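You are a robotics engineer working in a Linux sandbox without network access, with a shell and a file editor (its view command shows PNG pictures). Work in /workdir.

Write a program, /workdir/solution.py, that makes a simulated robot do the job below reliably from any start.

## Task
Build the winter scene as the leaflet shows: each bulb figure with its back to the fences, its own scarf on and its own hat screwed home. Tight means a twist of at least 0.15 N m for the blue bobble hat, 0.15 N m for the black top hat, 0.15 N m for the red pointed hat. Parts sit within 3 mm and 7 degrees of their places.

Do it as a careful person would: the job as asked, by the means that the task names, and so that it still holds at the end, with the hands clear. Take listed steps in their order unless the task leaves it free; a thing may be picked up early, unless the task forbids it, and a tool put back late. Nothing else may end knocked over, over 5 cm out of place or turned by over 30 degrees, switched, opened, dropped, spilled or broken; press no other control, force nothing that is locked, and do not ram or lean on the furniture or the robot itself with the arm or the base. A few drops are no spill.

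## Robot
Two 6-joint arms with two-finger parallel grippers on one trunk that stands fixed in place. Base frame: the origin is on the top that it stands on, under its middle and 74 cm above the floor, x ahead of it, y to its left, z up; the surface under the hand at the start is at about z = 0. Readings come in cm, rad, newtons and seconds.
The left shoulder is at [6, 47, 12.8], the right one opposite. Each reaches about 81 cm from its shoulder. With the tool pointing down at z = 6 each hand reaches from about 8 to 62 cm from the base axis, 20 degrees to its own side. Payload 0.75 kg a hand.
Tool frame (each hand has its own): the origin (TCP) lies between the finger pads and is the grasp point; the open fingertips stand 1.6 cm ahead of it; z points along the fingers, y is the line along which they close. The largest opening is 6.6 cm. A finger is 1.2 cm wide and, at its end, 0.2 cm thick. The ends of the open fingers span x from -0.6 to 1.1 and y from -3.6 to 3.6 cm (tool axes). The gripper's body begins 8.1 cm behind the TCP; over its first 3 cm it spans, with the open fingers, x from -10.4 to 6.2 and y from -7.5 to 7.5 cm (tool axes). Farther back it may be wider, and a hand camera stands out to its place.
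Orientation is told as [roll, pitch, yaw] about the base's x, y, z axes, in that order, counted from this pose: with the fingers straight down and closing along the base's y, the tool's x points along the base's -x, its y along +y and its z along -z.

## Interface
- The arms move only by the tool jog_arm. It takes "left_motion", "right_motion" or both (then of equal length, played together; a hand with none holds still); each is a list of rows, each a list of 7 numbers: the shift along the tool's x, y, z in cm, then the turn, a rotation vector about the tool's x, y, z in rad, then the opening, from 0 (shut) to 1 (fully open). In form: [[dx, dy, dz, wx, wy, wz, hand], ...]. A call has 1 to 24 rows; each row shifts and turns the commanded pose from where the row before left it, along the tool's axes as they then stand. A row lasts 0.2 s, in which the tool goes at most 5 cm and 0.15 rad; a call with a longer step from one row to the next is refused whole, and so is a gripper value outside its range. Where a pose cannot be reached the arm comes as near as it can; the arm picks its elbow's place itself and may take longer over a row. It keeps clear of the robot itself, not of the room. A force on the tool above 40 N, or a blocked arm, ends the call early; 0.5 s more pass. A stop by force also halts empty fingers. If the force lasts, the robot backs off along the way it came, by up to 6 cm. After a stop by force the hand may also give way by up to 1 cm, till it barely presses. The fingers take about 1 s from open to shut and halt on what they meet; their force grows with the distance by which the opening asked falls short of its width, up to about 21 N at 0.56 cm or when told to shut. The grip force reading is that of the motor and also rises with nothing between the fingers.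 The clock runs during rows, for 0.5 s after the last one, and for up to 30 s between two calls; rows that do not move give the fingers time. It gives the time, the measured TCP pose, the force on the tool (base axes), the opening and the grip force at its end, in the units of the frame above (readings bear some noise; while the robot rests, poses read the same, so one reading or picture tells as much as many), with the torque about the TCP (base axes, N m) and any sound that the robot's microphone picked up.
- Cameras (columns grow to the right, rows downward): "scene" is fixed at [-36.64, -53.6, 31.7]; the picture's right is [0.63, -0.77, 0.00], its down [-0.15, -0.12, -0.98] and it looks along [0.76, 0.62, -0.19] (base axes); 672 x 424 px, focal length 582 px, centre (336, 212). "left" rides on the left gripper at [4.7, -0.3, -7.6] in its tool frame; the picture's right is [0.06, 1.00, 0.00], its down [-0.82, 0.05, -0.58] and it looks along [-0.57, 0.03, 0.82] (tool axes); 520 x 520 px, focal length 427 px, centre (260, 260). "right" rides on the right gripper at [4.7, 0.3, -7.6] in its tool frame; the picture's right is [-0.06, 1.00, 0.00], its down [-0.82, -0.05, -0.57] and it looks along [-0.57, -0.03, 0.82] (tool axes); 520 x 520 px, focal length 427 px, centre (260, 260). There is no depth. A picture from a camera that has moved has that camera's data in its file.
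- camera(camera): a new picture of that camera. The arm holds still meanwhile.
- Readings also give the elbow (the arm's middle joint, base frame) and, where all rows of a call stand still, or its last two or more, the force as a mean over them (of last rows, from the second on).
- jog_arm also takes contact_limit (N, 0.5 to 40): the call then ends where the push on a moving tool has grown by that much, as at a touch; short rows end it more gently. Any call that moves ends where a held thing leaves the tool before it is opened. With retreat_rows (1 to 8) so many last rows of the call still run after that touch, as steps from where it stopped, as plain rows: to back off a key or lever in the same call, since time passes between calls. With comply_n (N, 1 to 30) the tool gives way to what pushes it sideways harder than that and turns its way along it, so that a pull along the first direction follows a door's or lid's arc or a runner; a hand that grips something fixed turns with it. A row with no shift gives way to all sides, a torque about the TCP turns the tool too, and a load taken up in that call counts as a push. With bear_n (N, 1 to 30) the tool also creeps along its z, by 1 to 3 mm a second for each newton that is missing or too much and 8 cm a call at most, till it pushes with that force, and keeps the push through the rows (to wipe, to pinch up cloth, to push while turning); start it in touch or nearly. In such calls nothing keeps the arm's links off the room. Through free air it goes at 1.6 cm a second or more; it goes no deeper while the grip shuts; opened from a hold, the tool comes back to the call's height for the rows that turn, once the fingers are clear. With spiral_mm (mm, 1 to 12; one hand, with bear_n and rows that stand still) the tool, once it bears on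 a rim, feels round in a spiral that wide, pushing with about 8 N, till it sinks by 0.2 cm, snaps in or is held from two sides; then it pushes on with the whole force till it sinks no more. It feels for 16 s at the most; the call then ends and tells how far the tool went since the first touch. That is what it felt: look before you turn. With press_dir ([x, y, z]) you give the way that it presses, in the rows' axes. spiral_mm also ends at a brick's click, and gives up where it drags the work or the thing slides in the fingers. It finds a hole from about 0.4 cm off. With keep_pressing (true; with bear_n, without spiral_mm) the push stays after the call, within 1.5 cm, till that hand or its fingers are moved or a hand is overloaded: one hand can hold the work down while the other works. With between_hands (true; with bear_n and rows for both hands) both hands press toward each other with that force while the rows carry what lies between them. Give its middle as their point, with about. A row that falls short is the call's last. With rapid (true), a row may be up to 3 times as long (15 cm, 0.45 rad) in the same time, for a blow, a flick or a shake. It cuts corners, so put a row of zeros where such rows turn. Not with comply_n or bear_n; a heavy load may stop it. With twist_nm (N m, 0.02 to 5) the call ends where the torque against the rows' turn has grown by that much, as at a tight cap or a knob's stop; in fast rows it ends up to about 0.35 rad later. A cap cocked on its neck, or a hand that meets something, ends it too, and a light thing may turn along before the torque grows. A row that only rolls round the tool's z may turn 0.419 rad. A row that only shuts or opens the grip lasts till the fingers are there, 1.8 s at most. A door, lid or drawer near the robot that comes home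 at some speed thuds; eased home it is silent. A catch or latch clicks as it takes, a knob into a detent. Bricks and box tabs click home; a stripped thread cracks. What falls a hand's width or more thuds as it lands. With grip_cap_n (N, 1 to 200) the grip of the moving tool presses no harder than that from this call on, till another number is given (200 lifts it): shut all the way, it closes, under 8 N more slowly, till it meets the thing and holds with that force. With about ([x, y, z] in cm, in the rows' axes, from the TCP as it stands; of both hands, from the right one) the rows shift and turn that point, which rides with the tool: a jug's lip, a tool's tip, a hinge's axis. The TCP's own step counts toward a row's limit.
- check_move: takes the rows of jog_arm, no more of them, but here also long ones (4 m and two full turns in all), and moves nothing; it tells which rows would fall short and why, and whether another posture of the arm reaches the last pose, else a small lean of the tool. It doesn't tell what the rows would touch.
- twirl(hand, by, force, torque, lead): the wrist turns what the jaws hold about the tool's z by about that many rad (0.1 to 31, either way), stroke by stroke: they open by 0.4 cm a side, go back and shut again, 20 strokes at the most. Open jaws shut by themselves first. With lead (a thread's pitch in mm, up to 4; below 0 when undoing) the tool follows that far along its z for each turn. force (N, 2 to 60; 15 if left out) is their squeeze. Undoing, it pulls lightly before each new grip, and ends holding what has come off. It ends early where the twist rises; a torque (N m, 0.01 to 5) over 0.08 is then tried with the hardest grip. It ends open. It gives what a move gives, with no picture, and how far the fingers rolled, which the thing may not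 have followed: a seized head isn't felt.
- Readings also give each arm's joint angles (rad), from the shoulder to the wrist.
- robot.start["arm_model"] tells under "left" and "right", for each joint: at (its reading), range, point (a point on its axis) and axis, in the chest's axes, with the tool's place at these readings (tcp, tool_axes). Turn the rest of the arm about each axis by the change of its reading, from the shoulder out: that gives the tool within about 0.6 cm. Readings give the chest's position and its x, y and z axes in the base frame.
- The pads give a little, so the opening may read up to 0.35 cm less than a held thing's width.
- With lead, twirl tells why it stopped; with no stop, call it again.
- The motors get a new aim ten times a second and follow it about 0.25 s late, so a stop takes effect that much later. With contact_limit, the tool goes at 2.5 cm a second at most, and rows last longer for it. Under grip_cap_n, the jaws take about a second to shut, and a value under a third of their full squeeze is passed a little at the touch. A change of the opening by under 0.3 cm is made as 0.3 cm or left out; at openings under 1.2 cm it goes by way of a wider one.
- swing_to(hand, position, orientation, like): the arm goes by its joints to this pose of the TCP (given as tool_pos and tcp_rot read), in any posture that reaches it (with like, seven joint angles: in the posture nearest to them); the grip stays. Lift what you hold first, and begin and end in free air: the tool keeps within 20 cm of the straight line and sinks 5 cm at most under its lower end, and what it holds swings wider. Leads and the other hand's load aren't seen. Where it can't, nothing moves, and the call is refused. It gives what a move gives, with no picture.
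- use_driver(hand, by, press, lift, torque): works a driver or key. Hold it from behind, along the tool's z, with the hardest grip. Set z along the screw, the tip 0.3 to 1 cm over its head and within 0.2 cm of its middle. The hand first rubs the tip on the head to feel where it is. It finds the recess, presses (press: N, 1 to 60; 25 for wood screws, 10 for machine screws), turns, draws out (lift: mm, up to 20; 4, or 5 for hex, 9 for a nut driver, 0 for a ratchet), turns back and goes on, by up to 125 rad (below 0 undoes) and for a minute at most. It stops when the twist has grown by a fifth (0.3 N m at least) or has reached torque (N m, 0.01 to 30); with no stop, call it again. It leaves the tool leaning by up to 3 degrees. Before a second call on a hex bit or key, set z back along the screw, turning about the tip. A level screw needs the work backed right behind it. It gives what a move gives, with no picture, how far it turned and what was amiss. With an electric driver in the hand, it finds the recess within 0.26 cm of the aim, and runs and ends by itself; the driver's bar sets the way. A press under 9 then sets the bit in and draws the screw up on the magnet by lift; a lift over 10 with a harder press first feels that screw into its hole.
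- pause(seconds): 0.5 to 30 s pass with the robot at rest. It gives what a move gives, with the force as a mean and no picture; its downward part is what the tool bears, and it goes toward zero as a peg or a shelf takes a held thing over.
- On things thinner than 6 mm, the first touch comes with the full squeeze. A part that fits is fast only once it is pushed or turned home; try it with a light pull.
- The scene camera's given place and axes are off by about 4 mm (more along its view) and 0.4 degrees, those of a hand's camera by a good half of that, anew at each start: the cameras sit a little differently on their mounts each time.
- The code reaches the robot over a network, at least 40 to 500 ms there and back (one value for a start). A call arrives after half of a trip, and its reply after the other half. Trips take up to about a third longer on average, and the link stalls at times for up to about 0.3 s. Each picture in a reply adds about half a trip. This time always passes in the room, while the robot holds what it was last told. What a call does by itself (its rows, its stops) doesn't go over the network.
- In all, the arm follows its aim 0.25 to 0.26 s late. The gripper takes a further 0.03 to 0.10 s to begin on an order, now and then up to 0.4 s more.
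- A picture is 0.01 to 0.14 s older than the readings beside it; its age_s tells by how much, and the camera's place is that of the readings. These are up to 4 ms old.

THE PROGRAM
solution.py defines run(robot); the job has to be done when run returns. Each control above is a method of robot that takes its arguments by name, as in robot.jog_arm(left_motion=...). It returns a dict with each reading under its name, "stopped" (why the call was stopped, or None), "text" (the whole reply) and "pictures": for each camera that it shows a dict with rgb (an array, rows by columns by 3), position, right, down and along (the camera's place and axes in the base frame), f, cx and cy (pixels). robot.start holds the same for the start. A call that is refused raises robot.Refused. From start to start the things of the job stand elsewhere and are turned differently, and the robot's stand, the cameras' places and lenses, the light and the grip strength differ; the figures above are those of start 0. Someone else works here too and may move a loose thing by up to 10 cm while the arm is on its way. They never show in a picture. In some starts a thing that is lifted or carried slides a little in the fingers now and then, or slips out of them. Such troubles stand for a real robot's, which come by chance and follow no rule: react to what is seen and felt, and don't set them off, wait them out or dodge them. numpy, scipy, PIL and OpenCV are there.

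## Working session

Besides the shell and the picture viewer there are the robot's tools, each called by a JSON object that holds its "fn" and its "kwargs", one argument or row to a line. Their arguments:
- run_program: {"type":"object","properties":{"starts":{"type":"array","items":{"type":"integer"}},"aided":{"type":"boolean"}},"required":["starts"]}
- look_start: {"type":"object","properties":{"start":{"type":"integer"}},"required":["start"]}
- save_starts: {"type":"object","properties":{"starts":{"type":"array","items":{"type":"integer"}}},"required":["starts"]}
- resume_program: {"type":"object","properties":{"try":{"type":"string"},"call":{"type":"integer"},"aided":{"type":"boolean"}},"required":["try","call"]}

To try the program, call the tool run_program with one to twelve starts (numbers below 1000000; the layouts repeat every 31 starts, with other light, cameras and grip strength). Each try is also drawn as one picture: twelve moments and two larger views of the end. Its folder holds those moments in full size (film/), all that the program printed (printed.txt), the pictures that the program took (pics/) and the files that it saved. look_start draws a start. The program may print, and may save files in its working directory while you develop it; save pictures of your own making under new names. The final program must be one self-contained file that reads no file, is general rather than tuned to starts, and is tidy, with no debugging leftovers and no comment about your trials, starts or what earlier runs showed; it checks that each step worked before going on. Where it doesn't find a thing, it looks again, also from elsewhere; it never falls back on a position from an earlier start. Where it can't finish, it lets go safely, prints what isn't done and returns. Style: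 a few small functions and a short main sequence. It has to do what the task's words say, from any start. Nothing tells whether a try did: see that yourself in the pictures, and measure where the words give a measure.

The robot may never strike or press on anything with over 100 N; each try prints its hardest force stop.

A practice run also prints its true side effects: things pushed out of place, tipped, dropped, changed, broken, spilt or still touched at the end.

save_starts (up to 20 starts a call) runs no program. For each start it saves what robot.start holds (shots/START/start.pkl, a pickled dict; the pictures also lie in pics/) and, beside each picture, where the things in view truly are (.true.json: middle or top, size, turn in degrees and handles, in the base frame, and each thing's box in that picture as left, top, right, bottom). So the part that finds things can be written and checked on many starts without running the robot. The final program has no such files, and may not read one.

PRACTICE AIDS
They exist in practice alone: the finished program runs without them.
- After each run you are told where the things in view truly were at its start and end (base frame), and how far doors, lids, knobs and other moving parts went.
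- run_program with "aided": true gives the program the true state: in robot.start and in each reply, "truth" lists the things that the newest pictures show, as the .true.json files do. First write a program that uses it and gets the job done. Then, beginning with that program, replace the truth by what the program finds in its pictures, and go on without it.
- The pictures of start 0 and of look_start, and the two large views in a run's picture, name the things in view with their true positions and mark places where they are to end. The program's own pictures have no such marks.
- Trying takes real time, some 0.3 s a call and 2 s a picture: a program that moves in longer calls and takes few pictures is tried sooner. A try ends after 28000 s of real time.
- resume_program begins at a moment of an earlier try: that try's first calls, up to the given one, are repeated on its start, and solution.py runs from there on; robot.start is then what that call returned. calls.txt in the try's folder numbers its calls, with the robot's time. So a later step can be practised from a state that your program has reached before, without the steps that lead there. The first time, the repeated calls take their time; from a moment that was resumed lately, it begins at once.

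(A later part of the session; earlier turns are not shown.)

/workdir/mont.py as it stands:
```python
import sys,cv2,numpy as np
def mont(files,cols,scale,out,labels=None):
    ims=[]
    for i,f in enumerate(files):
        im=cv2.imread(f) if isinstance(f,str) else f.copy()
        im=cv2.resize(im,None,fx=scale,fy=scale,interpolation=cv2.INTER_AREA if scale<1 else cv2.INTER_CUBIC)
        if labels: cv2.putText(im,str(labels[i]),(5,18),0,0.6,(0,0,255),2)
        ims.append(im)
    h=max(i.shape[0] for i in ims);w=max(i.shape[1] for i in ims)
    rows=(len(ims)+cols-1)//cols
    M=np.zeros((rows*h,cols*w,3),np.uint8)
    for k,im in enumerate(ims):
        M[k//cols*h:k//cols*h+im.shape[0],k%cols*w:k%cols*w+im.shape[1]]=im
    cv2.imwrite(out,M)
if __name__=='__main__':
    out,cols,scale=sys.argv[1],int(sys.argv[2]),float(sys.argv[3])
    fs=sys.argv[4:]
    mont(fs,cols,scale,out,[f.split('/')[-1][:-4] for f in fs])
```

```bash
cd /workdir; cat src/k_see.py src/l_hands.py src/z_main.py
```

```text
# ---------------------------------------------------------------- looking about

PLAQUE_GUESSES = ((32, 5, 0), (28, -10, 0), (28, 20, 0))
TABLE_POINTS = ((26, -12), (26, -32), (46, -32), (46, -12), (44, 6), (24, 6), (26, 26), (26, 46), (48, 46), (48, 26))


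def calibrate_arms(scene):
    """Finds the plaque and, from its looks from many sides, the errors of both arms. Returns the views."""
    plaque, sightings, views = scene.plaque, [], []
    for k in range(48):
        wanting = [arm for arm in scene.arms if sum(view.arm is arm for view, *_ in sightings) < 8]
        if not wanting:
            break
        arm, own = wanting[0], [view for view in views if view.arm is wanting[0]]
        if not views or views[-1].arm is not arm:
            park(scene, scene.other(arm))
        target, distances = (PLAQUE_GUESSES[k % 3], (38,)) if plaque.pose is None else (plaque.pose[:3, 3], (32, 38))
        view = look(scene, arm, target, distances, (65, 50, 75)[k % 3] * DEG, own, [plaque])
        views += [view] if view else []
        fit = view and sight_plaque(view, plaque.pose)
        if fit:
            sightings.append((view, inv(view.pose) @ fit.pose, fit.information))
            plaque.pose, misses = calibrate(scene.arms, sightings, fit.pose)
            if misses.max() > 15:  # the plaque has been moved meanwhile
                sightings = sightings[-1:]
                plaque.pose, _ = calibrate(scene.arms, sightings, fit.pose)
    else:
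        raise Trouble("the plaque is not found")
    for view in views:
        view.place()
    for arm in scene.arms:
        arm.table_colour = table_colour([view for view, *_ in sightings if view.arm is arm], plaque.pose)
    return views


def look_at(scene, points, distances, slope, earlier=(), without=(), floor=13.0):
    """A list with a picture of the points by the nearest empty hand that gets one; the other makes way if need be."""
    for arm in sorted(scene.arms, key=lambda arm: length(arm.chain.shoulder - np.atleast_2d(points)[0])):
        mate = scene.other(arm)
        for make_way in () if arm.load else (False,) if mate.load else (False, True):
            if make_way:
                park(scene, mate)
            view = look(scene, arm, points, distances, slope * DEG, earlier, without, floor)
            if view:
                return [view]
    return []


def look_over(scene, spots):
    """Two pictures of each of these spots on the table."""
    views = []
    for x, y in spots:
        first = look_at(scene, (x, y, 3), (34, 40), 70, (), scene.things)
        views += first + look_at(scene, (x, y, 3), (34, 40), 50, first, scene.things)
    return views


def find_in(scene, thing, views, near):
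    """Finds the thing in the views, first near a point and then anywhere; returns whether it is found."""
    fit = find(thing, views, scene.pieces(), near, 18)
    if fit.merit < thing.sure + 0.05:
        fit = max(fit, find(thing, views, scene.pieces()), key=lambda fit: fit.merit)
    return thing.adopt(fit)


def survey(scene):
    """Looks over the whole table and finds what is on it, the most striking things first."""
    views = calibrate_arms(scene) + look_over(scene, TABLE_POINTS)
    views += [view for y in (-8, 18) for view in look_at(scene, (58, y, 8), (46,), 35)]
    (penguin, snowman, elf), scarves, (bobble_hat, top_hat, pointed_hat), fences, trees = scene.steps
    scene.ground, scene.furniture = Ground(views), []
    found = [thing.middle for thing in scarves if thing.adopt(find(thing, views, scene.pieces()))]
    scene.furniture = scene.ground.furniture(views, scene.plaque.pose, np.median(found or [(30, -20, 0)], 0))
    for thing in (bobble_hat, pointed_hat, *trees, elf, snowman, penguin, top_hat, *fences):
        _, board_pose = scene.furniture[0 if thing.snug else 1]
        find_in(scene, thing, views, board_pose[:3, 3])


def follow_plaque(scene):
    """Looks whether the plaque has been moved, and notes where it then lies."""
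    plaque, views = scene.plaque, []
    for _ in range(5):
        new = look_at(scene, carry(plaque.pose, PLAQUE.rim[::12] + 0.2 * UP), (38, 45), 65, views, [plaque])
        fit = new and sight_plaque(new[0], plaque.pose, scene.pieces([plaque]))
        if fit:
            flat = fit_outline(PLAQUE, flattened(fit.pose), new, doubt(0.05, 1, 0.0005, 0.01), scene.pieces([plaque])).pose
            if length(carry(flat, PLAQUE.rim) - carry(plaque.pose, PLAQUE.rim)).max() > 0.5:
                scene.move_base(plaque, flat)
            return
        views += new
    raise Trouble("the plaque is not seen")


def inspect(scene, thing):
    """Looks closely at a thing, at a figure till its face shows; returns whether it is about where it was thought to be."""
    views, others, there = [], scene.pieces([thing]), False
    for count in range(1, 7):
        points = carry(thing.pose, thing.shape.points[::len(thing.shape.points) // 10])
        views += look_at(scene, points, (24, 30, 37), 45, views, [thing, thing.base, *scene.riders(thing)])
        if count > 1 and views:
            fit = find_near(thing, views, others)
            if fit.merit < thing.sure + 0.2 and thing.middle[2] < 7:
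                fit = max(fit, find(thing, views, others, thing.middle, 3.5), key=lambda fit: fit.merit)
            there = thing.adopt(fit)
            faceless = thing.shape.marks and lean(thing.pose) < 45 * DEG and not thing.face_seen
            if (fit.merit > thing.sure or count > 2) and not (there and faceless):
                break
    return there


def locate(scene, thing):
    """Makes sure where a thing is; one that is gone is sought near where it was, then all over the table."""
    if thing.pose is not None and inspect(scene, thing):
        return
    thing.lose()
    near = thing.last_seen
    if near is not None:
        views = look_over(scene, near[:2] + grid((-5, 5), (-5, 5)))
        if thing.adopt(find(thing, views, scene.pieces(), near, 16)) and inspect(scene, thing):
            return
    thing.pose = None
    if not (thing.adopt(find(thing, look_over(scene, TABLE_POINTS), scene.pieces())) and inspect(scene, thing)):
        thing.pose = None
        raise Trouble(f"the {thing.name} is not found")


def last_look(scene, arm, thing):
    """Corrects the thing's pose by what the hand sees that is about to take it."""
    views, others = [scene.picture(arm)], scene.pieces([thing])
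    fit = fit_outline(thing.shape, thing.pose, views, doubt(0.01, 0.1), others, (12, 9, 7, 5, 3))
    fit.likeness = likeness(thing.shape, fit.pose[None], masks_for(thing, fit.pose, views, others))[0]
    if fit.likeness < 0.05 and fit.support < 0.4:
        raise Trouble(f"the {thing.name} is no longer where it was")
    if length(carry(fit.pose, thing.shape.middle) - thing.middle) < 0.6:
        thing.pose = fit.pose
    return fit


def lined_up(scene, base, views, others, focus):
    """Finds where the plaque or a figure now stands, and returns the views corrected so that each has it just there."""
    upright = doubt(0.02, 0.3, 0.0005, 0.01) if base is scene.plaque else doubt(0.01, 0.15, 0.004, 0.02)
    fit = fit_outline(base.shape, base.pose, views, upright, others, (9, 7, 5, 3, 3))
    if not fit.good(30, 0.3):
        raise Trouble(f"the {base.name} is no longer where it was")
    scene.move_base(base, fit.pose)
    fits = [fit_outline(base.shape, base.pose, [view], doubt(0.25 * DEG, 0.1), others, (5, 3, 2, 2), focus=focus) for view in views]
    return [view.moved(base.pose @ inv(fit.pose)) for view, fit in zip(views, fits)]


def fit_load(arm, views, others, turn, move):
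    """The fit of what the arm holds, which may have slid by about this much; it is truest at the tips."""
    shape, guess = arm.load.shape, arm.tool @ arm.grip
    masked = [(view, view.unexplained(view.robot[1:3])) for view in views]
    fit = max((fit_outline(shape, guess, views, doubt(2 * turn, 2 * move), others, (9, 7, 5, 4, 3, 2), start)
               for start in poses_near(shape, guess, masked, turn, move)), key=lambda fit: fit.count)
    fit.pose = fit_outline(shape, fit.pose, views, doubt(0.15, 0.3, 0.004), others, (4, 3, 2, 2),
                           focus=carry(fit.pose, arm.load.tips)).pose
    return fit


def sight_load(scene, arm, base=None):
    """Measures how the held thing lies in the fingers, as seen against the base that it is to go into or onto."""
    thing, T, views = arm.load, arm.tool @ arm.grip, []
    points = np.r_[carry(T, thing.shape.points[::len(thing.shape.points) // 12]), [T[:3, 3] - UP] * 6]
    for turn, move in ((0.1, 0.4), (0.3, 1.0)):
        for _ in range(2):
            views += look_at(scene, points, (19, 24, 30, 38), 28, views, [thing, base], 7.5)
        arm.check_load()
        seen = views + [scene.picture(arm)]
        if base:
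            seen = lined_up(scene, base, seen, scene.pieces([scene.plaque, base]) + [(thing.shape, T)], carry(T, thing.tips) - UP)
        seen = [view.moved(arm.tool @ inv(view.tools[arm])) for view in seen]
        fit = fit_load(arm, seen, scene.pieces([scene.plaque]), turn, move)
        if fit.good(50, 0.38):
            arm.grip = inv(arm.tool) @ fit.pose
            return
    raise Unseen(f"the {thing.name} is not seen well in the fingers")


def review(scene):
    """Looks over what has been placed; what is in doubt no longer counts as placed."""
    follow_plaque(scene)
    views = []
    for x in (-8, 8, -8, 8):
        views += look_at(scene, carry(scene.plaque.pose, (x, 0, 7)), (32, 38), 45, views, scene.things)
    for thing in scene.things:
        if thing.placed:
            fit = find_near(thing, views, scene.pieces([thing]))
            thing.placed = fit.merit > thing.sure and thing.in_place(fit.pose)


# ---------------------------------------------------------------- taking and placing

def draw_off(arm, thing, grip):
    """Opens the fingers and draws them off the thing."""
    arm.set_opening(thing.jaws_for(grip))
    glide(arm, arm.chain.tool(postures_for(arm, thing, arm.tool @ grip, grip)[2]), 0.8)


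def let_go(arm):
    """Leaves the held thing where it is."""
    arm.relax()
    thing, arm.load = arm.load, None
    thing.pose = arm.tool @ arm.grip
    draw_off(arm, thing, arm.grip)


def grasp(scene, arm, thing, start, grip, rise=0.0):
    """Shuts the fingers on a thing whose pose counts as start, and returns the grip that they then have."""
    turn = inv(thing.pose) @ start
    *later, off = postures_for(arm, thing, start, grip, rise)
    arm.set_opening(thing.jaws_for(grip))
    go_to(scene, arm, off, later)
    if thing is not scene.plaque:
        last_look(scene, arm, thing)
    T = thing.pose @ turn @ inv(grip)
    if ease_to(arm, T):
        miss = step_between(arm.tool, T)
        arm.set_opening(0)
        if abs(arm.width - thing.width_in(grip)) < 0.45:
            return nudged(np.eye(4), miss * [0, 1, 0, 1, 0, 1]) @ grip
    draw_off(arm, thing, grip)
    raise Trouble(f"the fingers have missed the {thing.name}")


def pick_up(scene, thing, move):
    arm, lift = move.arm, lift_for(thing)
    arm.grip, arm.load = grasp(scene, arm, thing, move.start, move.grip, lift), thing
    glide(arm, shift(z=lift) @ arm.tool, 0.6)


def hand_over(scene, give, take):
    """Passes the held thing from one hand to the other."""
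    giver, taker, thing = give.arm, take.arm, give.arm.load
    go_to(scene, giver, giver.chain.solve(give.end @ inv(give.grip)))
    sight_load(scene, giver)
    ease_to(giver, give.end @ inv(giver.grip), (1, 1))
    thing.pose = giver.tool @ giver.grip
    grip = grasp(scene, taker, thing, thing.pose @ inv(give.end) @ take.start, take.grip)
    let_go(giver)
    taker.grip, taker.load = grip, thing
    park(scene, giver)
    taker.check_load()


def height_over(arm, place):
    return (arm.tool @ arm.grip)[2, 3] - place[2, 3]


def line_up(arm, goal, within):
    """Lowers the held thing through the air, over and over, until it comes to rest this near the goal.

    Sticky joints land a little differently each time; after a steady descent they go on straight.
    """
    outward = unit((goal[:3, 3] - arm.chain.shoulder) * [1, 1, 0])
    sideways, stick = np.cross(UP, outward), FRICTION_LAG[0] * length(goal[:3, 3] - arm.chain.shoulder)
    for attempt in range(14):
        here = arm.tool @ arm.grip
        miss, turn = goal[:3, 3] - here[:3, 3], rot_vector(goal[:3, :3] @ here[:3, :3].T)
        askew = length(turn * [1, 1, 1.6]) > 0.9 * DEG + within / 10
        if attempt and length(miss * [1, 1, 0.35]) < within * (1 + attempt / 12) and not askew:
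            return
        if askew:
            turned = pose(rot(turn) @ arm.aim[:3, :3], arm.aim[:3, 3] + np.cross(turn, arm.tool[:3, 3] - here[:3, 3]) + UP)
            arm.jog(arm.steps_through([arm.motors.solve(turned)], 1))
        swing = not attempt or askew or abs(miss @ sideways) > 0.6 * within
        miss = miss * (1 if attempt < 2 else 0.7) - (0 if swing else (miss @ sideways) * sideways) - askew * UP
        rows = zip((1.2, 1.5, 1.5, 1.5, 1.25, 1, 0.75, 0.5, 0.25, 0), (0, -2, -2, -0.5, 1, 1, 0, 0, 0, 0))
        if not arm.slide([miss + up * UP + swing * side * stick * sideways for up, side in rows]):
            raise Trouble(f"the {arm.side} arm does not bring the {arm.load.name} over its place")


def sink(arm, depth, slack):
    """Lowers the tool in small steps; returns whether it went down this far without being held up."""
    top = arm.tool[2, 3]
    for asked in itertools.count(0.2, 0.2):
        arm.slide([-0.1 * UP, -0.2 * UP])
        gone = top - arm.tool[2, 3]
        if gone > depth or asked - gone > slack:
            return gone > depth


def press_home(arm, place):
    """Lowers the held thing to the place and presses it lightly; returns whether it has got there."""
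    for beyond in (0.3, 0.5):
        way = max(height_over(arm, place), 0) + beyond
        arm.slide([-UP * depth for depth in np.linspace(0, way, 2 + int(way / 0.3))[1:]])
        if height_over(arm, place) < 0.25:
            return True
    return False


def enter(arm, place, attempt):
    """Takes the held thing from over its place into the mouth of it; returns whether it has gone in."""
    thing = arm.load
    if not (thing.snug or thing.thread):
        return ease_to(arm, place @ shift(z=thing.depth + 0.3) @ inv(arm.grip), (1,)) and \
            ease_to(arm, place @ shift(z=1.5) @ inv(arm.grip))
    aside = 0.05 * (attempt > 1) * rot_z(2.4 * attempt)[:, 0]
    line_up(arm, place @ shift(*aside[:2], thing.depth + 0.3), 0.045 if thing.snug else 0.08)
    return sink(arm, height_over(arm, place) - thing.depth + 0.3, 0.45)


def put_in(scene, arm, place):
    """Puts the held thing into its place; where it is held up, it is raised and measured again."""
    thing, rise = arm.load, rise_for(arm.load)
    spot = inv(thing.base.pose) @ place
    follow_plaque(scene)
    at, over, off = postures_for(arm, thing, thing.base.pose @ spot, arm.grip, rise)
    go_to(scene, arm, over, (at, off))
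    for attempt in range(8):
        ease_to(arm, thing.base.pose @ spot @ shift(z=thing.depth + 0.6 * (rise - thing.depth)) @ inv(arm.grip), (1,))
        sight_load(scene, arm, thing.base)
        place = thing.base.pose @ spot
        if enter(arm, place, attempt) and press_home(arm, place):
            let_go(arm)
            thing.pose, thing.face_seen = place, False
            return
        way = rise - height_over(arm, place) + 0.5
        arm.slide([UP * height for height in np.linspace(0, way, 5)[1:]])
    raise Trouble(f"the {thing.name} does not go into its place")


def set_down(scene, arm, rest):
    """Sets the held thing down on the table."""
    at, over, off = postures_for(arm, arm.load, rest, arm.grip, 2.6)
    go_to(scene, arm, over, (at, off))
    with suppress(Unseen):
        sight_load(scene, arm)
    ease_to(arm, shift(z=0.4) @ rest @ inv(arm.grip), (0.5, 1))
    press_home(arm, rest)
    let_go(arm)


def put_away(scene, arm):
    """Sets down what the arm holds wherever there is room for it."""
    thing = arm.load
    thing.pose = arm.tool @ arm.grip
    for lying in (False, True) if thing.stands else (True, False):
        for ends in rests(scene, thing, lying):
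            holds = Holds(arm, thing, ends, [arm.grip], 2.6, scene.around(thing), 0.2)
            if holds.best()[0] < np.inf:
                return set_down(scene, arm, holds.pose_for(0))
    sink(arm, 30, 0.8)
    let_go(arm)


def shift_plaque(scene):
    """Where the arms reach the plaque badly, slides it a little, pinched at the front of its middle pocket."""
    plaque, first = scene.plaque, scene.plaque.pose
    grips = [grip_at(plaque.pinches[0], turn, pitch) for turn, pitch in grid((0, 180), (0, -20, 20)) * DEG]
    for _ in range(3):
        goal = better_plaque_pose(scene, first)
        if goal is None:
            return
        holds = [[Holds(arm, plaque, [T], grips, 0, scene.around(plaque)) for T in (plaque.pose, goal)] for arm in scene.arms]
        cost, arm, grip = min(((here.best(g)[0] + there.best(g)[0], here.arm, grip) for here, there in holds
                               for g, grip in enumerate(grips)), key=lambda option: option[0])
        if cost == np.inf:
            return
        with suppress(Trouble):
            grip = grasp(scene, arm, plaque, plaque.pose, grip)
            for _ in range(2):
                glide(arm, goal @ inv(grip), 0.4, still=1)
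                arm.learn()
            arm.forget_aim()
            arm.jog([np.zeros(6)])
            plaque.pose = flattened(arm.tool @ grip)
            draw_off(arm, plaque, grip)
        follow_plaque(scene)


# ---------------------------------------------------------------- screwing

STROKE, PITCH, TWIST = 1.92, 0.36, 0.25  # rad, cm a turn, N m


def screwing_hold(scene, hat):
    """The arm and the grip with which the hat is best turned from straight above, through a whole stroke."""
    options, start = [], pose(p=hat.pose[:3, 3])
    for arm in scene.arms:
        outward = np.arctan2(*(hat.middle - arm.chain.shoulder)[1::-1])
        grips = [grip_at((0, 0, 1.75), outward + share * STROKE) for share in (0.5, 0.25, 0, -0.25, -0.5)]
        holds = Holds(arm, hat, [start], grips, -hat.thread, scene.around(hat), 0)
        options.append((max(holds.best(g)[0] for g in range(len(grips))), arm, start, grips[0]))
    cost, *hold = min(options, key=lambda option: option[0])
    if cost == np.inf:
        raise Trouble(f"no hand reaches the {hat.name} from above")
    return hold


def turn_hat(arm, hat, grip, most):
    """Turns the hat that the fingers hold, stroke by stroke, till it holds fast twice or has turned the most.

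    Returns how far it has turned; that is negative, as the most is, in unscrewing.
    """
    turned, stops, way = 0.0, 0, np.sign(most)
    while True:
        before = arm.tool
        ran = arm.jog([np.array([0, 0, 1, 0, 0, PITCH / (2 * np.pi)]) * way * STROKE / 24] * 24, twist_nm=TWIST if way > 0 else 2 * TWIST)
        stroke = step_between(before, arm.tool)[2]
        stops = 0 if ran else stops + 1 if abs(stroke) < 0.5 else 1
        turned += stroke
        arm.set_opening(hat.jaws_for(grip))
        if stops > 1 or abs(turned) > abs(most):
            return turned
        arm.jog([np.array([0, 0, -stroke / 5, 0, 0, 0])] * 5)
        height = np.clip(-turned * PITCH / (2 * np.pi), -hat.thread, hat.thread)
        ease_to(arm, shift(z=height) @ pose(p=hat.pose[:3, 3]) @ inv(grip), (1,))
        arm.set_opening(0)
        if abs(arm.width - hat.width_in(grip)) > 0.9:
            draw_off(arm, hat, grip)
            raise Trouble(f"the fingers have lost the {hat.name}")


def screw_home(scene, hat):
    """Screws the hat on till it is tight."""
    arm, start, grip = screwing_hold(scene, hat)
    grasp(scene, arm, hat, start, grip)
    most = 28
    turned = turn_hat(arm, hat, grip, most)
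    draw_off(arm, hat, grip)
    hat.pose, hat.placed, hat.tight = shift(z=-hat.thread) @ hat.pose, False, turned < most


# ---------------------------------------------------------------- main sequence

def advance(scene, thing):
    """Brings a thing one move nearer to being done."""
    locate(scene, thing)
    if thing.in_place(thing.pose):
        thing.settle()
        if not thing.done:
            screw_home(scene, thing)
        return
    moves = plan_moves(scene, thing)
    pick_up(scene, thing, moves[0])
    if len(moves) > 1:
        hand_over(scene, *moves)
    (put_in if moves[-1].last else set_down)(scene, moves[-1].arm, moves[-1].end)


def free_hands(scene):
    """Sets down what the hands hold and draws both arms back."""
    for arm in scene.arms:
        with suppress(Trouble):
            if arm.load:
                put_away(scene, arm)
    for arm in scene.arms:
        with suppress(Trouble):
            park(scene, arm)


def build(scene):
    """Works through the leaflet's steps in their order, and looks the work over at the end and after any trouble."""
    reviews = 0
    while True:
        undone = next(filter(None, ([thing for thing in step if not thing.done] for step in scene.steps)), None)
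        if not undone:
            if reviews:
                return
            review(scene)
            reviews += 1
            continue
        thing = min(undone, key=lambda thing: thing.troubles)
        if thing.tries > 12:
            return
        thing.tries += 1
        try:
            advance(scene, thing)
        except Trouble as trouble:
            print(f"Trying again: {trouble}.")
            thing.troubles += 1
            free_hands(scene)


def run(robot):
    scene = Scene(robot)
    try:
        survey(scene)
        shift_plaque(scene)
        build(scene)
    except (Trouble, robot.Refused) as trouble:
        print(f"Stopped: {trouble}.")
    free_hands(scene)
    undone = [thing.name for thing in scene.things if not thing.done]
    print("Not done: " + ", ".join(undone) + "." if undone else "The winter scene is built.")
```

View /workdir/start0/pics/000_scene.png

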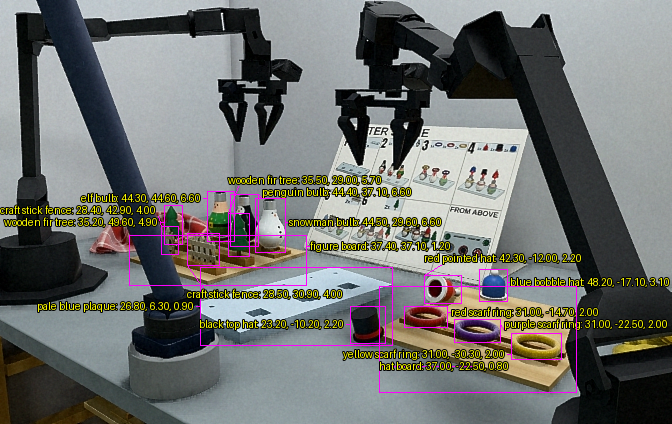

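```bash
cd /workdir; cat dev.py; ls runs | tail -30; ls exp; cat solution.py | tail -60; free -m; nproc
```

```text
import glob,pickle,sys,time,json,os
import numpy as np
src=''.join(open(f).read() for f in sorted(glob.glob('/workdir/src/[a-y]_*.py')))
open('/tmp/_sol.py','w').write(src)
exec(compile(src,'/tmp/_sol.py','exec'))
from mont import mont
np.set_printoptions(precision=2,suppress=True,linewidth=170)
class Fake:
    def __init__(s,start): s.start=start
def arms_for(start):
    r=Fake(start);return {s:Arm(Link(r),s) for s in('left','right')}
def view_of(A,l):
    a=A[l['side']];a.link.reply=l['read'];p=dict(l['pic'])
    if p['rgb'].ndim<3:p['rgb']=cv2.imdecode(p['rgb'],1)
    v=View(a,p);o=other(A,l);v.tools={a:a.tool,o:o.tool};v.robot=o.pieces()+a.pieces()[3:5]+[(ARM_BASE,shift(6,y)) for y in(47,-47)];return v
def draw(view,pieces,scale=1,im=None,col=(0,255,0),hide=True):
    if im is None: im=cv2.resize(view.rgb[:,:,::-1],None,fx=scale,fy=scale,interpolation=cv2.INTER_CUBIC)
    for shape,T in pieces:
        P,N,_=shape.outline(carry(inv(T),view.eye));W=carry(T,P)
        ok=~hidden(view.eye,W+.12*N@T[:3,:3].T,[(shape,T)]) if hide and shape is not PLAQUE else np.ones(len(W),bool)
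        ok&=(W-view.eye)@view.pose[:3,2]>.5
        for u in ((view.pixels(W[ok])+.5)*scale).astype(int):
            if 0<=u[0]<im.shape[1] and 0<=u[1]<im.shape[0]: im[u[1]:u[1]+1+(scale>1),u[0]:u[0]+1+(scale>1)]=col
    return im
def calib_log(A,log,verbose=True):
    S=[];pl=None
    for l in log:
        v=view_of(A,l);t=time.time();f=sight_plaque(v,pl)
        if f is None:
            if verbose:print('miss')
            continue
        S.append((v,inv(v.pose)@f.pose,f.information));t1=time.time()
        pl,each=calibrate(list(A.values()),S,f.pose if pl is None else pl)
        if verbose:print(l['side'],f.count,round(f.support,2),pl[:2,3],round(heading(pl)/DEG,2),each.max().round(1),round(t1-t,1),round(time.time()-t1,1))
    if verbose:
        for a in A.values():print(a.offsets/DEG,a.mount_error[:3]/DEG,a.mount_error[3:])
    return pl
def load(d,cal=False):
    if not d.startswith('runs') and not os.path.exists(d): d=glob.glob(f'runs/{int(d):03d}_*')[0]
    A=arms_for(pickle.load(open(d+'/start.pkl','rb')));c=pickle.load(open(d+'/cal.pkl','rb'))
    for s in A:A[s].assume(c[s] if len(c[s])>2 else np.r_[c[s][0],c[s][1],np.zeros(5)])
    log=pickle.load(open(d+'/log.pkl','rb'))
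    for s in A:
        V=[view_of(A,l) for l in log if l['side']==s and l['tag']=='cal']
        A[s].table_colour=c[s+'_col'] if s+'_col' in c else table_colour(V,c['plaque']) if V else np.array([135,143,143.])
    return A,[l for l in log if cal or l['tag']!='cal'],c
def other(A,l):
    o=A['left' if l['side']=='right' else 'right'];o.link.reply=l['other'];return o
def ortho(v,T,ru,rv,ppc=50,gam=.6,step=1):
    us=np.arange(ru[0],ru[1],1/ppc);vs=np.arange(rv[1],rv[0],-1/ppc)
    P=np.zeros((len(vs),len(us),3));P[...,0]=us[None];P[...,2]=vs[:,None]
    u=v.pixels(carry(T,P)).astype(np.float32)
    im=cv2.remap(np.clip((v.rgb[:,:,::-1]/255.)**gam*255,0,255).astype(np.uint8),u,None,cv2.INTER_CUBIC)
    for u in np.arange(np.ceil(ru[0]),ru[1],step):
        x=int((u-ru[0])*ppc);im[::4,min(x,im.shape[1]-1)]=(255,0,255);cv2.putText(im,'%g'%u,(x+2,12),0,.4,(0,0,255))
    for u in np.arange(np.ceil(rv[0]),rv[1],step):
        x=int((rv[1]-u)*ppc);im[min(x,im.shape[0]-1),::4]=(255,0,255);cv2.putText(im,'%g'%u,(2,x-2),0,.4,(0,0,255))
    return im
def facing(v,p):
    d=p-v.eye;return pose(rot_z(np.arctan2(d[1],d[0])-np.pi/2),p)
class Kin:
    """kinematic stand-in"""
    def __init__(s,start):
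        s.start=start;s.T={};s.r={k:v for k,v in start.items() if k not in('pictures','arm_model')};s.r['stopped']=None;s.r['text']='';s.calls=0;s.rows=0
        f=Fake(start);s.A={k:Arm(Link(f),k) for k in('left','right')}
        for k,a in s.A.items():s.T[k]=a.read_pose()
    def jog_arm(s,left_motion=None,right_motion=None,**k):
        s.calls+=1
        for side,rows in(('left',left_motion),('right',right_motion)):
            if rows is None:continue
            for r in rows:
                assert length(r[:3])<=5 and(length(r[3:6])<=.15 or (length(r[3:5])<1e-9 and abs(r[5])<=.419)),r
                s.T[side]=nudged(s.T[side],np.r_[r[3:6],r[:3]]);s.r[side+'_grip_width']=r[6]*6.6;s.rows+=1
            s.r[side+'_tool_pos']=s.T[side][:3,3].copy();s.r[side+'_tcp_rot']=Rotation.from_matrix(s.T[side][:3,:3]@FINGERS_DOWN).as_euler('xyz')
        return dict(s.r)
    def camera(s,camera):
        C=s.T[camera]@s.A[camera].mount;p=dict(s.start['pictures'][camera]);p.update(position=C[:3,3],right=C[:3,0],down=C[:3,1],along=C[:3,2])
        return dict(pictures={camera:p},truth=[])

def truth_of(log):
    T={}
    for l in log:
        for t in l['truth'] or []:T[(t['name'],tuple(np.round(t['centre'])))]=t
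    return list(T.values())
SH={'penguin':PENGUIN,'snowman':SNOWMAN,'elf':ELF,'tree':TREE,'fence':FENCE,'yellow scarf':scarf('yellow'),'red scarf':scarf('red'),'purple':scarf('purple'),'bobble':BOBBLE_HAT,'top hat':TOP_HAT,'pointed':POINTED_HAT,'figure b':FIGURE_BOARD,'hat board':HAT_BOARD,'leaflet':LEAFLET}
def true_things(log,c):
    TT=[t for t in truth_of(log) if 'yaw' in t];t=[t for t in TT if 'plaque' in t['name']][0]
    G=c['plaque']@inv(pose(rot_z(t['yaw']*DEG),[*t['centre'][:2],0]));out=[]
    for t in TT:
        for k,sh in SH.items():
            if k in t['name']:out.append((k,sh,G@pose(rot_z(t['yaw']*DEG),t['centre'])@shift(*-sh.middle),t))
    return out
def true_pose(log,i,c,w,sh,TT=None):
    t=[t for t in c['truth'] if 'plaque' in t['name']][0];G=c['plaque']@inv(pose(rot_z(t['yaw']*DEG),[*t['centre'][:2],0]))
    t=min((t for t in log[i]['truth'] if w in t['name']),key=lambda t:length(np.array(t['centre'])-c['plaque'][:3,3]-[0,0,7])+20*(t['tilt']>30))
    return G@pose(rot_z(t['yaw']*DEG),t['centre'])@shift(*-sh.middle)
def crop(v,pieces,p,r=100,z=2,hide=True):
    im=draw(v,pieces,z,hide=hide);u=(v.pixels(np.array(p))+.5)*z
    up=v.pixels(np.array(p)+UP)-v.pixels(np.array(p));M=cv2.getRotationMatrix2D(tuple(map(float,u)),np.arctan2(up[0],-up[1])/DEG,1);M[:,2]+=r*z-u
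    return cv2.warpAffine(im,M,(2*r*z,2*r*z),flags=cv2.INTER_NEAREST)

def edges_img(v,shape,T,p,others=(),r=58,z=4,reach=3):
    im=cv2.resize(np.clip((v.rgb[:,:,::-1]/255.)**.6*255,0,255).astype(np.uint8),None,fx=z,fy=z,interpolation=cv2.INTER_CUBIC)
    P,N,pa=shape.outline(carry(inv(T),v.eye));W=carry(T,P);O=N@T[:3,:3].T
    ok=~(hidden(v.eye,W+.12*O,[] if shape is PLAQUE else[(shape,T)])|hidden(v.eye,W,[*others,*v.robot],.1))
    off,sc,lo,fo=v.find_edges(W[ok],O[ok],pa[ok],reach);u=v.pixels(W[ok]);d=unit((O[ok]@v.pose[:3,:3])[:,:2])
    for a,b,o,f in zip(u,d,off,fo):
        c=tuple(((a+.5)*z).astype(int));cv2.circle(im,c,1,(0,255,0) if f else(0,0,255),-1)
        if f:cv2.line(im,c,tuple(((a+b*o*4+.5)*z).astype(int)),(255,0,255),1)
    u=(v.pixels(np.array(p))+.5)*z;up=v.pixels(np.array(p)+UP)-v.pixels(np.array(p));M=cv2.getRotationMatrix2D(tuple(map(float,u)),np.arctan2(up[0],-up[1])/DEG,1);M[:,2]+=r*z-u
    return cv2.warpAffine(im,M,(2*r*z,2*r*z))
class Sc:pass
def offline_fit(A,log,c,idx,w,sh,guess=None,tips=None,hole=None):
    V=[view_of(A,log[i]) for i in idx];h=V[-1].arm;sc=Sc();sc.plaque=Thing('p',PLAQUE,pose=c['plaque'])
    T=true_pose(log,idx[0],c,w,sh) if guess is None else guess
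    V=lined_up(sc,V,[(sh,T)],None if hole is None else carry(c['plaque'],hole));V=[v.moved(V[-1].tools[h]@inv(v.tools[h])) for v in V]
    return V,T,sc.plaque.pose,refit(Thing('x',sh),T,V,[],tips=tips)

def shot_truth(n):
    T=[]
    for g in glob.glob(f'/workdir/shots/{n}/pics/*.true.json'):
        j=json.load(open(g));T+=j if isinstance(j,list) else j.get('things',j)
    return list({(t['name'],tuple(np.round(t['centre']))):t for t in T}.values())
def key_of(th):return {'purple scarf':'purple','bobble hat':'bobble','pointed hat':'pointed'}.get(th.name,th.name.replace('left ','').replace('right ',''))
def truth_scene(n,seed=0):
    sc=Scene(Fake(pickle.load(open(f'/workdir/shots/{n}/start.pkl','rb'))));T=shot_truth(n);rg=np.random.default_rng(seed+n)
    def get(w,sh):
        t=[t for t in T if w in t['name']]
        if not t:return None
        t=t[0];T.remove(t);R=rot_z(t['yaw']*DEG)
        if t['tilt']>5:
            def bad(R):
                P=[(sh,pose(R,t['centre'])@shift(*-sh.middle))];return abs(gap_between(P,[p for p in sc.pieces() if p[0] is not UNSEEN],lowest(P)))
            R=min((rot_z(rg.uniform(0,7))@rot_x(t['tilt']*DEG)@R for _ in range(12)),key=bad)
        return pose(R,t['centre'])@shift(*-sh.middle)
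    sc.plaque.pose=get('plaque',PLAQUE);H=get('hat board',HAT_BOARD);F=get('figure b',FIGURE_BOARD);F=shift(y=60)@H if F is None else F
    sc.furniture=[(FIGURE_BOARD,F),(HAT_BOARD,H),(LEAFLET,pose(rot_z(np.pi/2),(H[0,3]+25.5,H[1,3]+30,0)))]
    for th in sc.things:th.pose=get(key_of(th),th.shape)
    g=sc.ground=Ground.__new__(Ground);bare=np.ones(g.SIZE,np.float32);bare[:3]=0;bare[:,:20]=0;bare[:,-14:]=0;bare[62:]=0
    for sh,P in sc.furniture+[(PLAQUE,sc.plaque.pose)]:g.wipe(bare,P,sh.half[:2]+.5)
    for y in(-47,47):cv2.circle(bare,(y+58,0),12,0,-1)
    g.room=cv2.distanceTransform(bare.astype(np.uint8),cv2.DIST_L2,0)
    return sc
017_start3
017_start4
017_start5
017_start6
017_start7
017_start8
018_start1
018_start3
019_start1
020_start1
021_start1
022_start1
023_start1
024_start1
025_start1
025_start3
026_start1
027_start1
028_start1
029_start1
029_start3
030_start1
031_start3
032_start3
033_start1
033_start5
033_start7
034_start5
035_start5
036_start5
base0.py
base1.py
c1.py
c2.py
dbg.py
e1.py
e2.py
e3.py
e4.py
e5.py
emod.py
f1.py
f2.py
f3.py
f4.py
h.py
log.py
m.py
m1.py
m2.py
m3.py
m4.py
o1.py
o2.py
o3.py
o4.py
o5.py
o6.py
p1.py
p2.py
pfit.py
q1.py
q2.py
r1.py
rect.py
sight.pkl
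t1.py
t2.py
t3.py
t4.py
t5.py
t6.py
t_close.py
t_fr.py
import numpy as np,sys
def run(robot):
    sys.stdout=open('out.txt','w',buffering=1)
    def tr():
        T=robot.camera(camera='scene')['truth'];return list({t['name']:(t['name'][:3],t['centre'],t['yaw'],t['tilt']) for t in T if any(w in t['name'] for w in('bobble','penguin'))}.values())
    def jog(rows,**k):
        r=robot.jog_arm(left_motion=rows,**k);print('%.1f'%r['time_s'],(r['stopped'] or '')[:18],'q6',r['left_joint angles'][-1],'w',r['left_grip_width'],'tq',r['left_ft_torque'][2],'f',r['left_force'],tr());return r
    op=5.15/6.6
    r=jog([[0,0,.0046,0,0,.08,0]]*6,twist_nm=.25)
    for k in range(8):
        if jog([[0,0,.0007,0,0,.012,0]]*24,twist_nm=.18)['stopped']:break
    for k in range(6):jog([[0,0,0,0,0,.008,0],[0,0,0,0,0,0,0]])
    print('back')
    for k in range(16):jog([[0,0,0,0,0,-.012,0],[0,0,0,0,0,0,0]])
    print('again')
    for k in range(8):
        if jog([[0,0,.0007,0,0,.012,0]]*24,twist_nm=.18)['stopped']:break
    print('back')
    for k in range(12):jog([[0,0,0,0,0,-.012,0],[0,0,0,0,0,0,0]])
    jog([[0,0,0,0,0,0,op]])
               total        used        free      shared  buff/cache   available
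Mem:            3984         333        3692          13         164        3651
Swap:              0           0           0
2
```

```bash
cd /workdir; head -c 5000 runs/036_start5/out.txt; echo; grep -h "turned" runs/033*/out.txt; grep -n "twirl" exp/*.py | head -20
```

```text
988.9  q6 0.497 w 3.34 tq 0.12 f [-7.1, 7.1, 0.0] [('pen', [39.4, 7.1, 6.5], -174.0, 1), ('blu', [39.4, 7.2, 12.4], 52.0, 1)]
994.6  q6 0.206 w 3.33 tq 0.14 f [-2.8, 3.2, 0.7] [('pen', [39.5, 7.0, 6.5], -174.0, 1), ('blu', [39.4, 7.1, 12.4], 35.0, 0)]
1000.0  q6 -0.084 w 3.33 tq 0.18 f [-5.0, 4.7, 0.5] [('pen', [39.4, 7.0, 6.5], -174.0, 1), ('blu', [39.4, 7.1, 12.4], 19.0, 1)]
1007.4  q6 -0.365 w 3.34 tq 0.33 f [6.2, -8.1, 5.9] [('pen', [39.5, 7.0, 6.5], -174.0, 0), ('blu', [39.5, 7.0, 12.4], 5.0, 0)]
1014.1  q6 -0.667 w 3.29 tq 0.14 f [6.2, -5.8, 4.2] [('pen', [39.5, 6.8, 6.5], -174.0, 2), ('blu', [39.6, 6.7, 12.4], 0.0, 1)]
1016.1 stopped in row 6 ( q6 -0.726 w 0.0 tq -0.01 f [1.7, -1.3, 1.5] [('pen', [39.5, 6.0, 6.6], -172.0, 11), ('blu', [39.5, 4.9, 12.4], 2.0, 11)]
1017.1  q6 -0.73 w 0.0 tq 0.13 f [-1.1, 0.8, -0.6] [('pen', [39.5, 6.0, 6.6], -172.0, 11), ('blu', [39.5, 4.9, 12.4], 2.0, 11)]
1018.1  q6 -0.733 w 0.0 tq 0.1 f [-4.7, 5.7, -1.9] [('pen', [39.5, 6.0, 6.6], -172.0, 11), ('blu', [39.5, 4.9, 12.4], 2.0, 11)]
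1019.2  q6 -0.745 w 0.0 tq 0.06 f [-5.9, 6.8, -2.6] [('pen', [39.5, 6.0, 6.6], -172.0, 10), ('blu', [39.5, 5.0, 12.4], 2.0, 10)]
1020.2  q6 -0.747 w 0.0 tq 0.1 f [-5.5, 6.6, -2.1] [('pen', [39.5, 6.0, 6.6], -172.0, 10), ('blu', [39.5, 5.0, 12.4], 2.0, 10)]
1021.2  q6 -0.757 w 0.0 tq 0.07 f [0.6, -0.5, 0.9] [('pen', [39.5, 6.0, 6.6], -172.0, 11), ('blu', [39.6, 4.9, 12.4], 2.0, 11)]
1022.3  q6 -0.77 w 0.0 tq 0.13 f [4.7, -4.2, 0.8] [('pen', [39.5, 6.0, 6.6], -172.0, 11), ('blu', [39.6, 4.9, 12.4], 2.0, 11)]
back
1023.3  q6 -0.766 w 0.0 tq -0.08 f [1.5, -1.4, 1.0] [('pen', [39.5, 6.0, 6.6], -172.0, 11), ('blu', [39.6, 4.9, 12.4], 2.0, 11)]
1024.3  q6 -0.754 w 0.0 tq -0.11 f [1.6, -1.6, 0.7] [('pen', [39.5, 6.0, 6.6], -172.0, 11), ('blu', [39.6, 4.9, 12.4], 2.0, 11)]
1025.4  q6 -0.742 w 0.0 tq -0.07 f [1.6, -1.5, 0.8] [('pen', [39.6, 6.0, 6.6], -172.0, 11), ('blu', [39.6, 4.9, 12.4], 2.0, 11)]
1026.4  q6 -0.73 w 0.0 tq -0.12 f [1.4, -1.3, 1.1] [('pen', [39.6, 6.0, 6.6], -172.0, 11), ('blu', [39.6, 4.9, 12.4], 2.0, 11)]
1027.5  q6 -0.717 w 0.0 tq -0.09 f [1.8, -1.0, 0.5] [('pen', [39.6, 6.0, 6.6], -172.0, 11), ('blu', [39.7, 4.9, 12.4], 2.0, 11)]
1028.5  q6 -0.707 w 0.0 tq -0.08 f [1.4, -1.4, 1.1] [('pen', [39.6, 6.0, 6.6], -172.0, 11), ('blu', [39.7, 4.9, 12.4], 2.0, 11)]
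1029.5  q6 -0.693 w 0.0 tq -0.09 f [6.2, -6.8, 2.4] [('pen', [39.6, 6.0, 6.6], -172.0, 11), ('blu', [39.7, 4.9, 12.4], 2.0, 11)]
1030.5  q6 -0.682 w 0.0 tq -0.09 f [-2.5, 4.8, -1.0] [('pen', [39.5, 6.1, 6.6], -172.0, 10), ('blu', [39.6, 5.0, 12.4], 2.0, 10)]
1031.6  q6 -0.67 w 0.0 tq -0.09 f [2.5, -1.1, 1.2] [('pen', [39.5, 6.1, 6.6], -172.0, 10), ('blu', [39.6, 5.0, 12.4], 2.0, 10)]
1032.6  q6 -0.658 w 0.0 tq -0.09 f [2.5, -2.3, 0.7] [('pen', [39.5, 6.1, 6.6], -172.0, 10), ('blu', [39.6, 5.0, 12.4], 2.0, 10)]
1033.7  q6 -0.648 w 0.0 tq -0.08 f [-3.1, 4.5, -1.8] [('pen', [39.5, 6.1, 6.6], -172.0, 10), ('blu', [39.6, 5.0, 12.4], 2.0, 10)]
1034.7  q6 -0.635 w 0.0 tq -0.12 f [-3.5, 4.4, -1.3] [('pen', [39.6, 6.1, 6.6], -172.0, 10), ('blu', [39.6, 5.0, 12.4], 2.0, 10)]
1035.7  q6 -0.623 w 0.0 tq -0.09 f [-4.2, 4.8, -2.5] [('pen', [39.6, 6.1, 6.6], -172.0, 10), ('blu', [39.7, 5.0, 12.4], 2.0, 10)]
1036.8  q6 -0.611 w 0.0 tq -0.08 f [-6.5, 6.1, -2.0] [('pen', [39.6, 6.1, 6.6], -172.0, 10), ('blu', [39.7, 5.0, 12.4], 2.0, 10)]
1037.8  q6 -0.597 w 0.0 tq -0.08 f [-5.5, 7.0, -2.5] [('pen', [39.6, 6.1, 6.6], -172.0, 10), ('blu', [39.7, 5.0, 12.4], 2.0, 10)]
1038.8  q6 -0.585 w 0.0 tq -0.09 f [-3.5, 4.6, -1.2] [('pen', [39.6, 6.1, 6.6], -172.0, 10), ('blu', [39.7, 5.0, 12.4], 2.0, 10)]
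again
1045.1  q6 -0.862 w 0.0 tq 0.11 f [-1.5, 0.4, -0.3] [('pen', [39.5, 6.0, 6.6], -172.0, 11), ('blu', [39.6, 4.9, 12.4], 2.0, 11)]
1050.5  q6 -1.15 w 0.0 tq 0.1 f [2.1, -2.0, 2.0] [('pen', [39.4, 6.0, 6.6], -172.0, 11), ('blu', [39.4, 4.8, 12.4], 2.0, 11)]
1055.9  q6 -1.442 w 0.0 tq 0.08 f [6.0, -6.7, 3.1] [('pen', [39.4, 5.9, 6.6], -172.0, 12), ('blu', [39.3, 4.6, 12.4], 2.0, 12)]
1061.4  q6 -1.728 w 0.0 tq 0.09 f [2.8, -3.3, 2.1] [('pen', [39.3, 5.8, 6.7], -172.0, 13), ('blu', [39.2, 4.6, 12.4], 2.0, 13)]
1066.8  q6 -2.018 w 0.0 tq 0.08 f [-0.6, 1.1, -0.5] [('pen', [39.3, 5.9, 6.7], -172.0, 12), ('blu', [39.2, 4.6, 12.5], 2.0, 12)]
1072.3  q6 -2.306 w 0.0 tq 0.08 f [0.8, -0.4, 0.7] [('pen', [39.3, 5.9, 6.7], -172.0, 12), ('blu', [39.2, 4.6, 12.5], 2.0, 12)]
1077.7  q6 -2.595 w 0.0 tq 0.13 f [-5.4, 7.8, -2.2] [('pen', [39.3, 5.9, 6.7], -172.0, 12), ('blu', [39.2, 4.6, 12.5], 2.0, 12)]
1083.2  q6 -2.887 w 0.0 tq 0.06 f [-1.8, 0.7, -1.1] [('pen', [39.3, 5.9, 6.7], -172.0, 12), ('blu', [39.2, 4.6, 12.5], 2.0, 12)]
back
1084.2  q6 -2.883 w 0.0 tq -0.11 f [-1.3, 1.9, -1.3] [('pen', [39.3, 5.9, 6.7], -172.0, 12), ('blu', [39.2, 4.6, 12.5], 2.0, 12)]
1085.3  q6 -2.876 w 0.0 tq -0.12 f [1.0, -0.9, 0.6] [('pen', [39.3, 5.9, 6.7], -172.0, 12), ('blu', [39.2, 4.6, 12.5], 2.0, 12)]
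1086.3  q6 -2.866 w 0.0 tq -0.12 f [0.6, -0.5, 0.8] [('pen', [39.3, 5.9, 6.7], -1
 1154   turned 13.2 left ['1.9 w3.4', '1.9 w3.4', '1.9 w3.3', '1.9 w3.4', '1.9 w3.4', '1.9 w3.3', '1.5! w3.4', '0.2! w3.3']
 1346   turned 13.0 left ['1.9 w3.3', '1.9 w3.5', '1.9 w3.3', '1.9 w3.5', '1.9 w3.3', '1.9 w3.4', '1.4! w3.4', '0.2! w3.3']
 1002   turned 13.0 left ['1.9 w3.3', '1.9 w3.3', '1.9 w3.3', '1.9 w3.4', '1.9 w3.3', '1.9 w3.4', '1.4! w3.3', '0.2! w3.4']
 1300   turned 12.7 left ['1.9 w3.4', '1.9 w3.5', '1.9 w3.3', '1.9 w3.4', '1.9 w3.3', '1.9 w3.4', '1.2! w3.3', '0.1! w3.5']
 1481   turned 12.6 left ['1.9 w3.4', '1.9 w3.4', '1.9 w3.3', '1.9 w3.3', '1.9 w3.4', '1.9 w3.3', '1.2! w3.4', '0.1! w3.4']
 1132   turned 12.9 left ['1.9 w3.3', '1.9 w3.3', '1.9 w3.4', '1.9 w3.4', '1.9 w3.4', '1.9 w3.3', '1.3! w3.4', '0.1! w3.4']
 1323   turned 13.1 left ['1.9 w3.4', '1.9 w3.4', '1.9 w3.4', '1.9 w3.3', '1.9 w3.4', '1.9 w3.4', '1.4! w3.5', '0.2! w0.0']
exp/m4.py:15:        t=sc.link.reply['time_s'];r=sc.link.call('twirl',hand=arm.side,**kw);print('%.0fs'%(r['time_s']-t),r['text'].split('\n')[-3:],r['stopped'],arm.width,rel(T,arm.tool),arm.q,arm.read('ft_torque'),r.get('sound'),[k for k in r if 'left' not in k and 'right' not in k] if k==0 else '');sc.picture(sc.last);print('  ',tr('hat'),tr('bulb'),tr('plaque'))
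```

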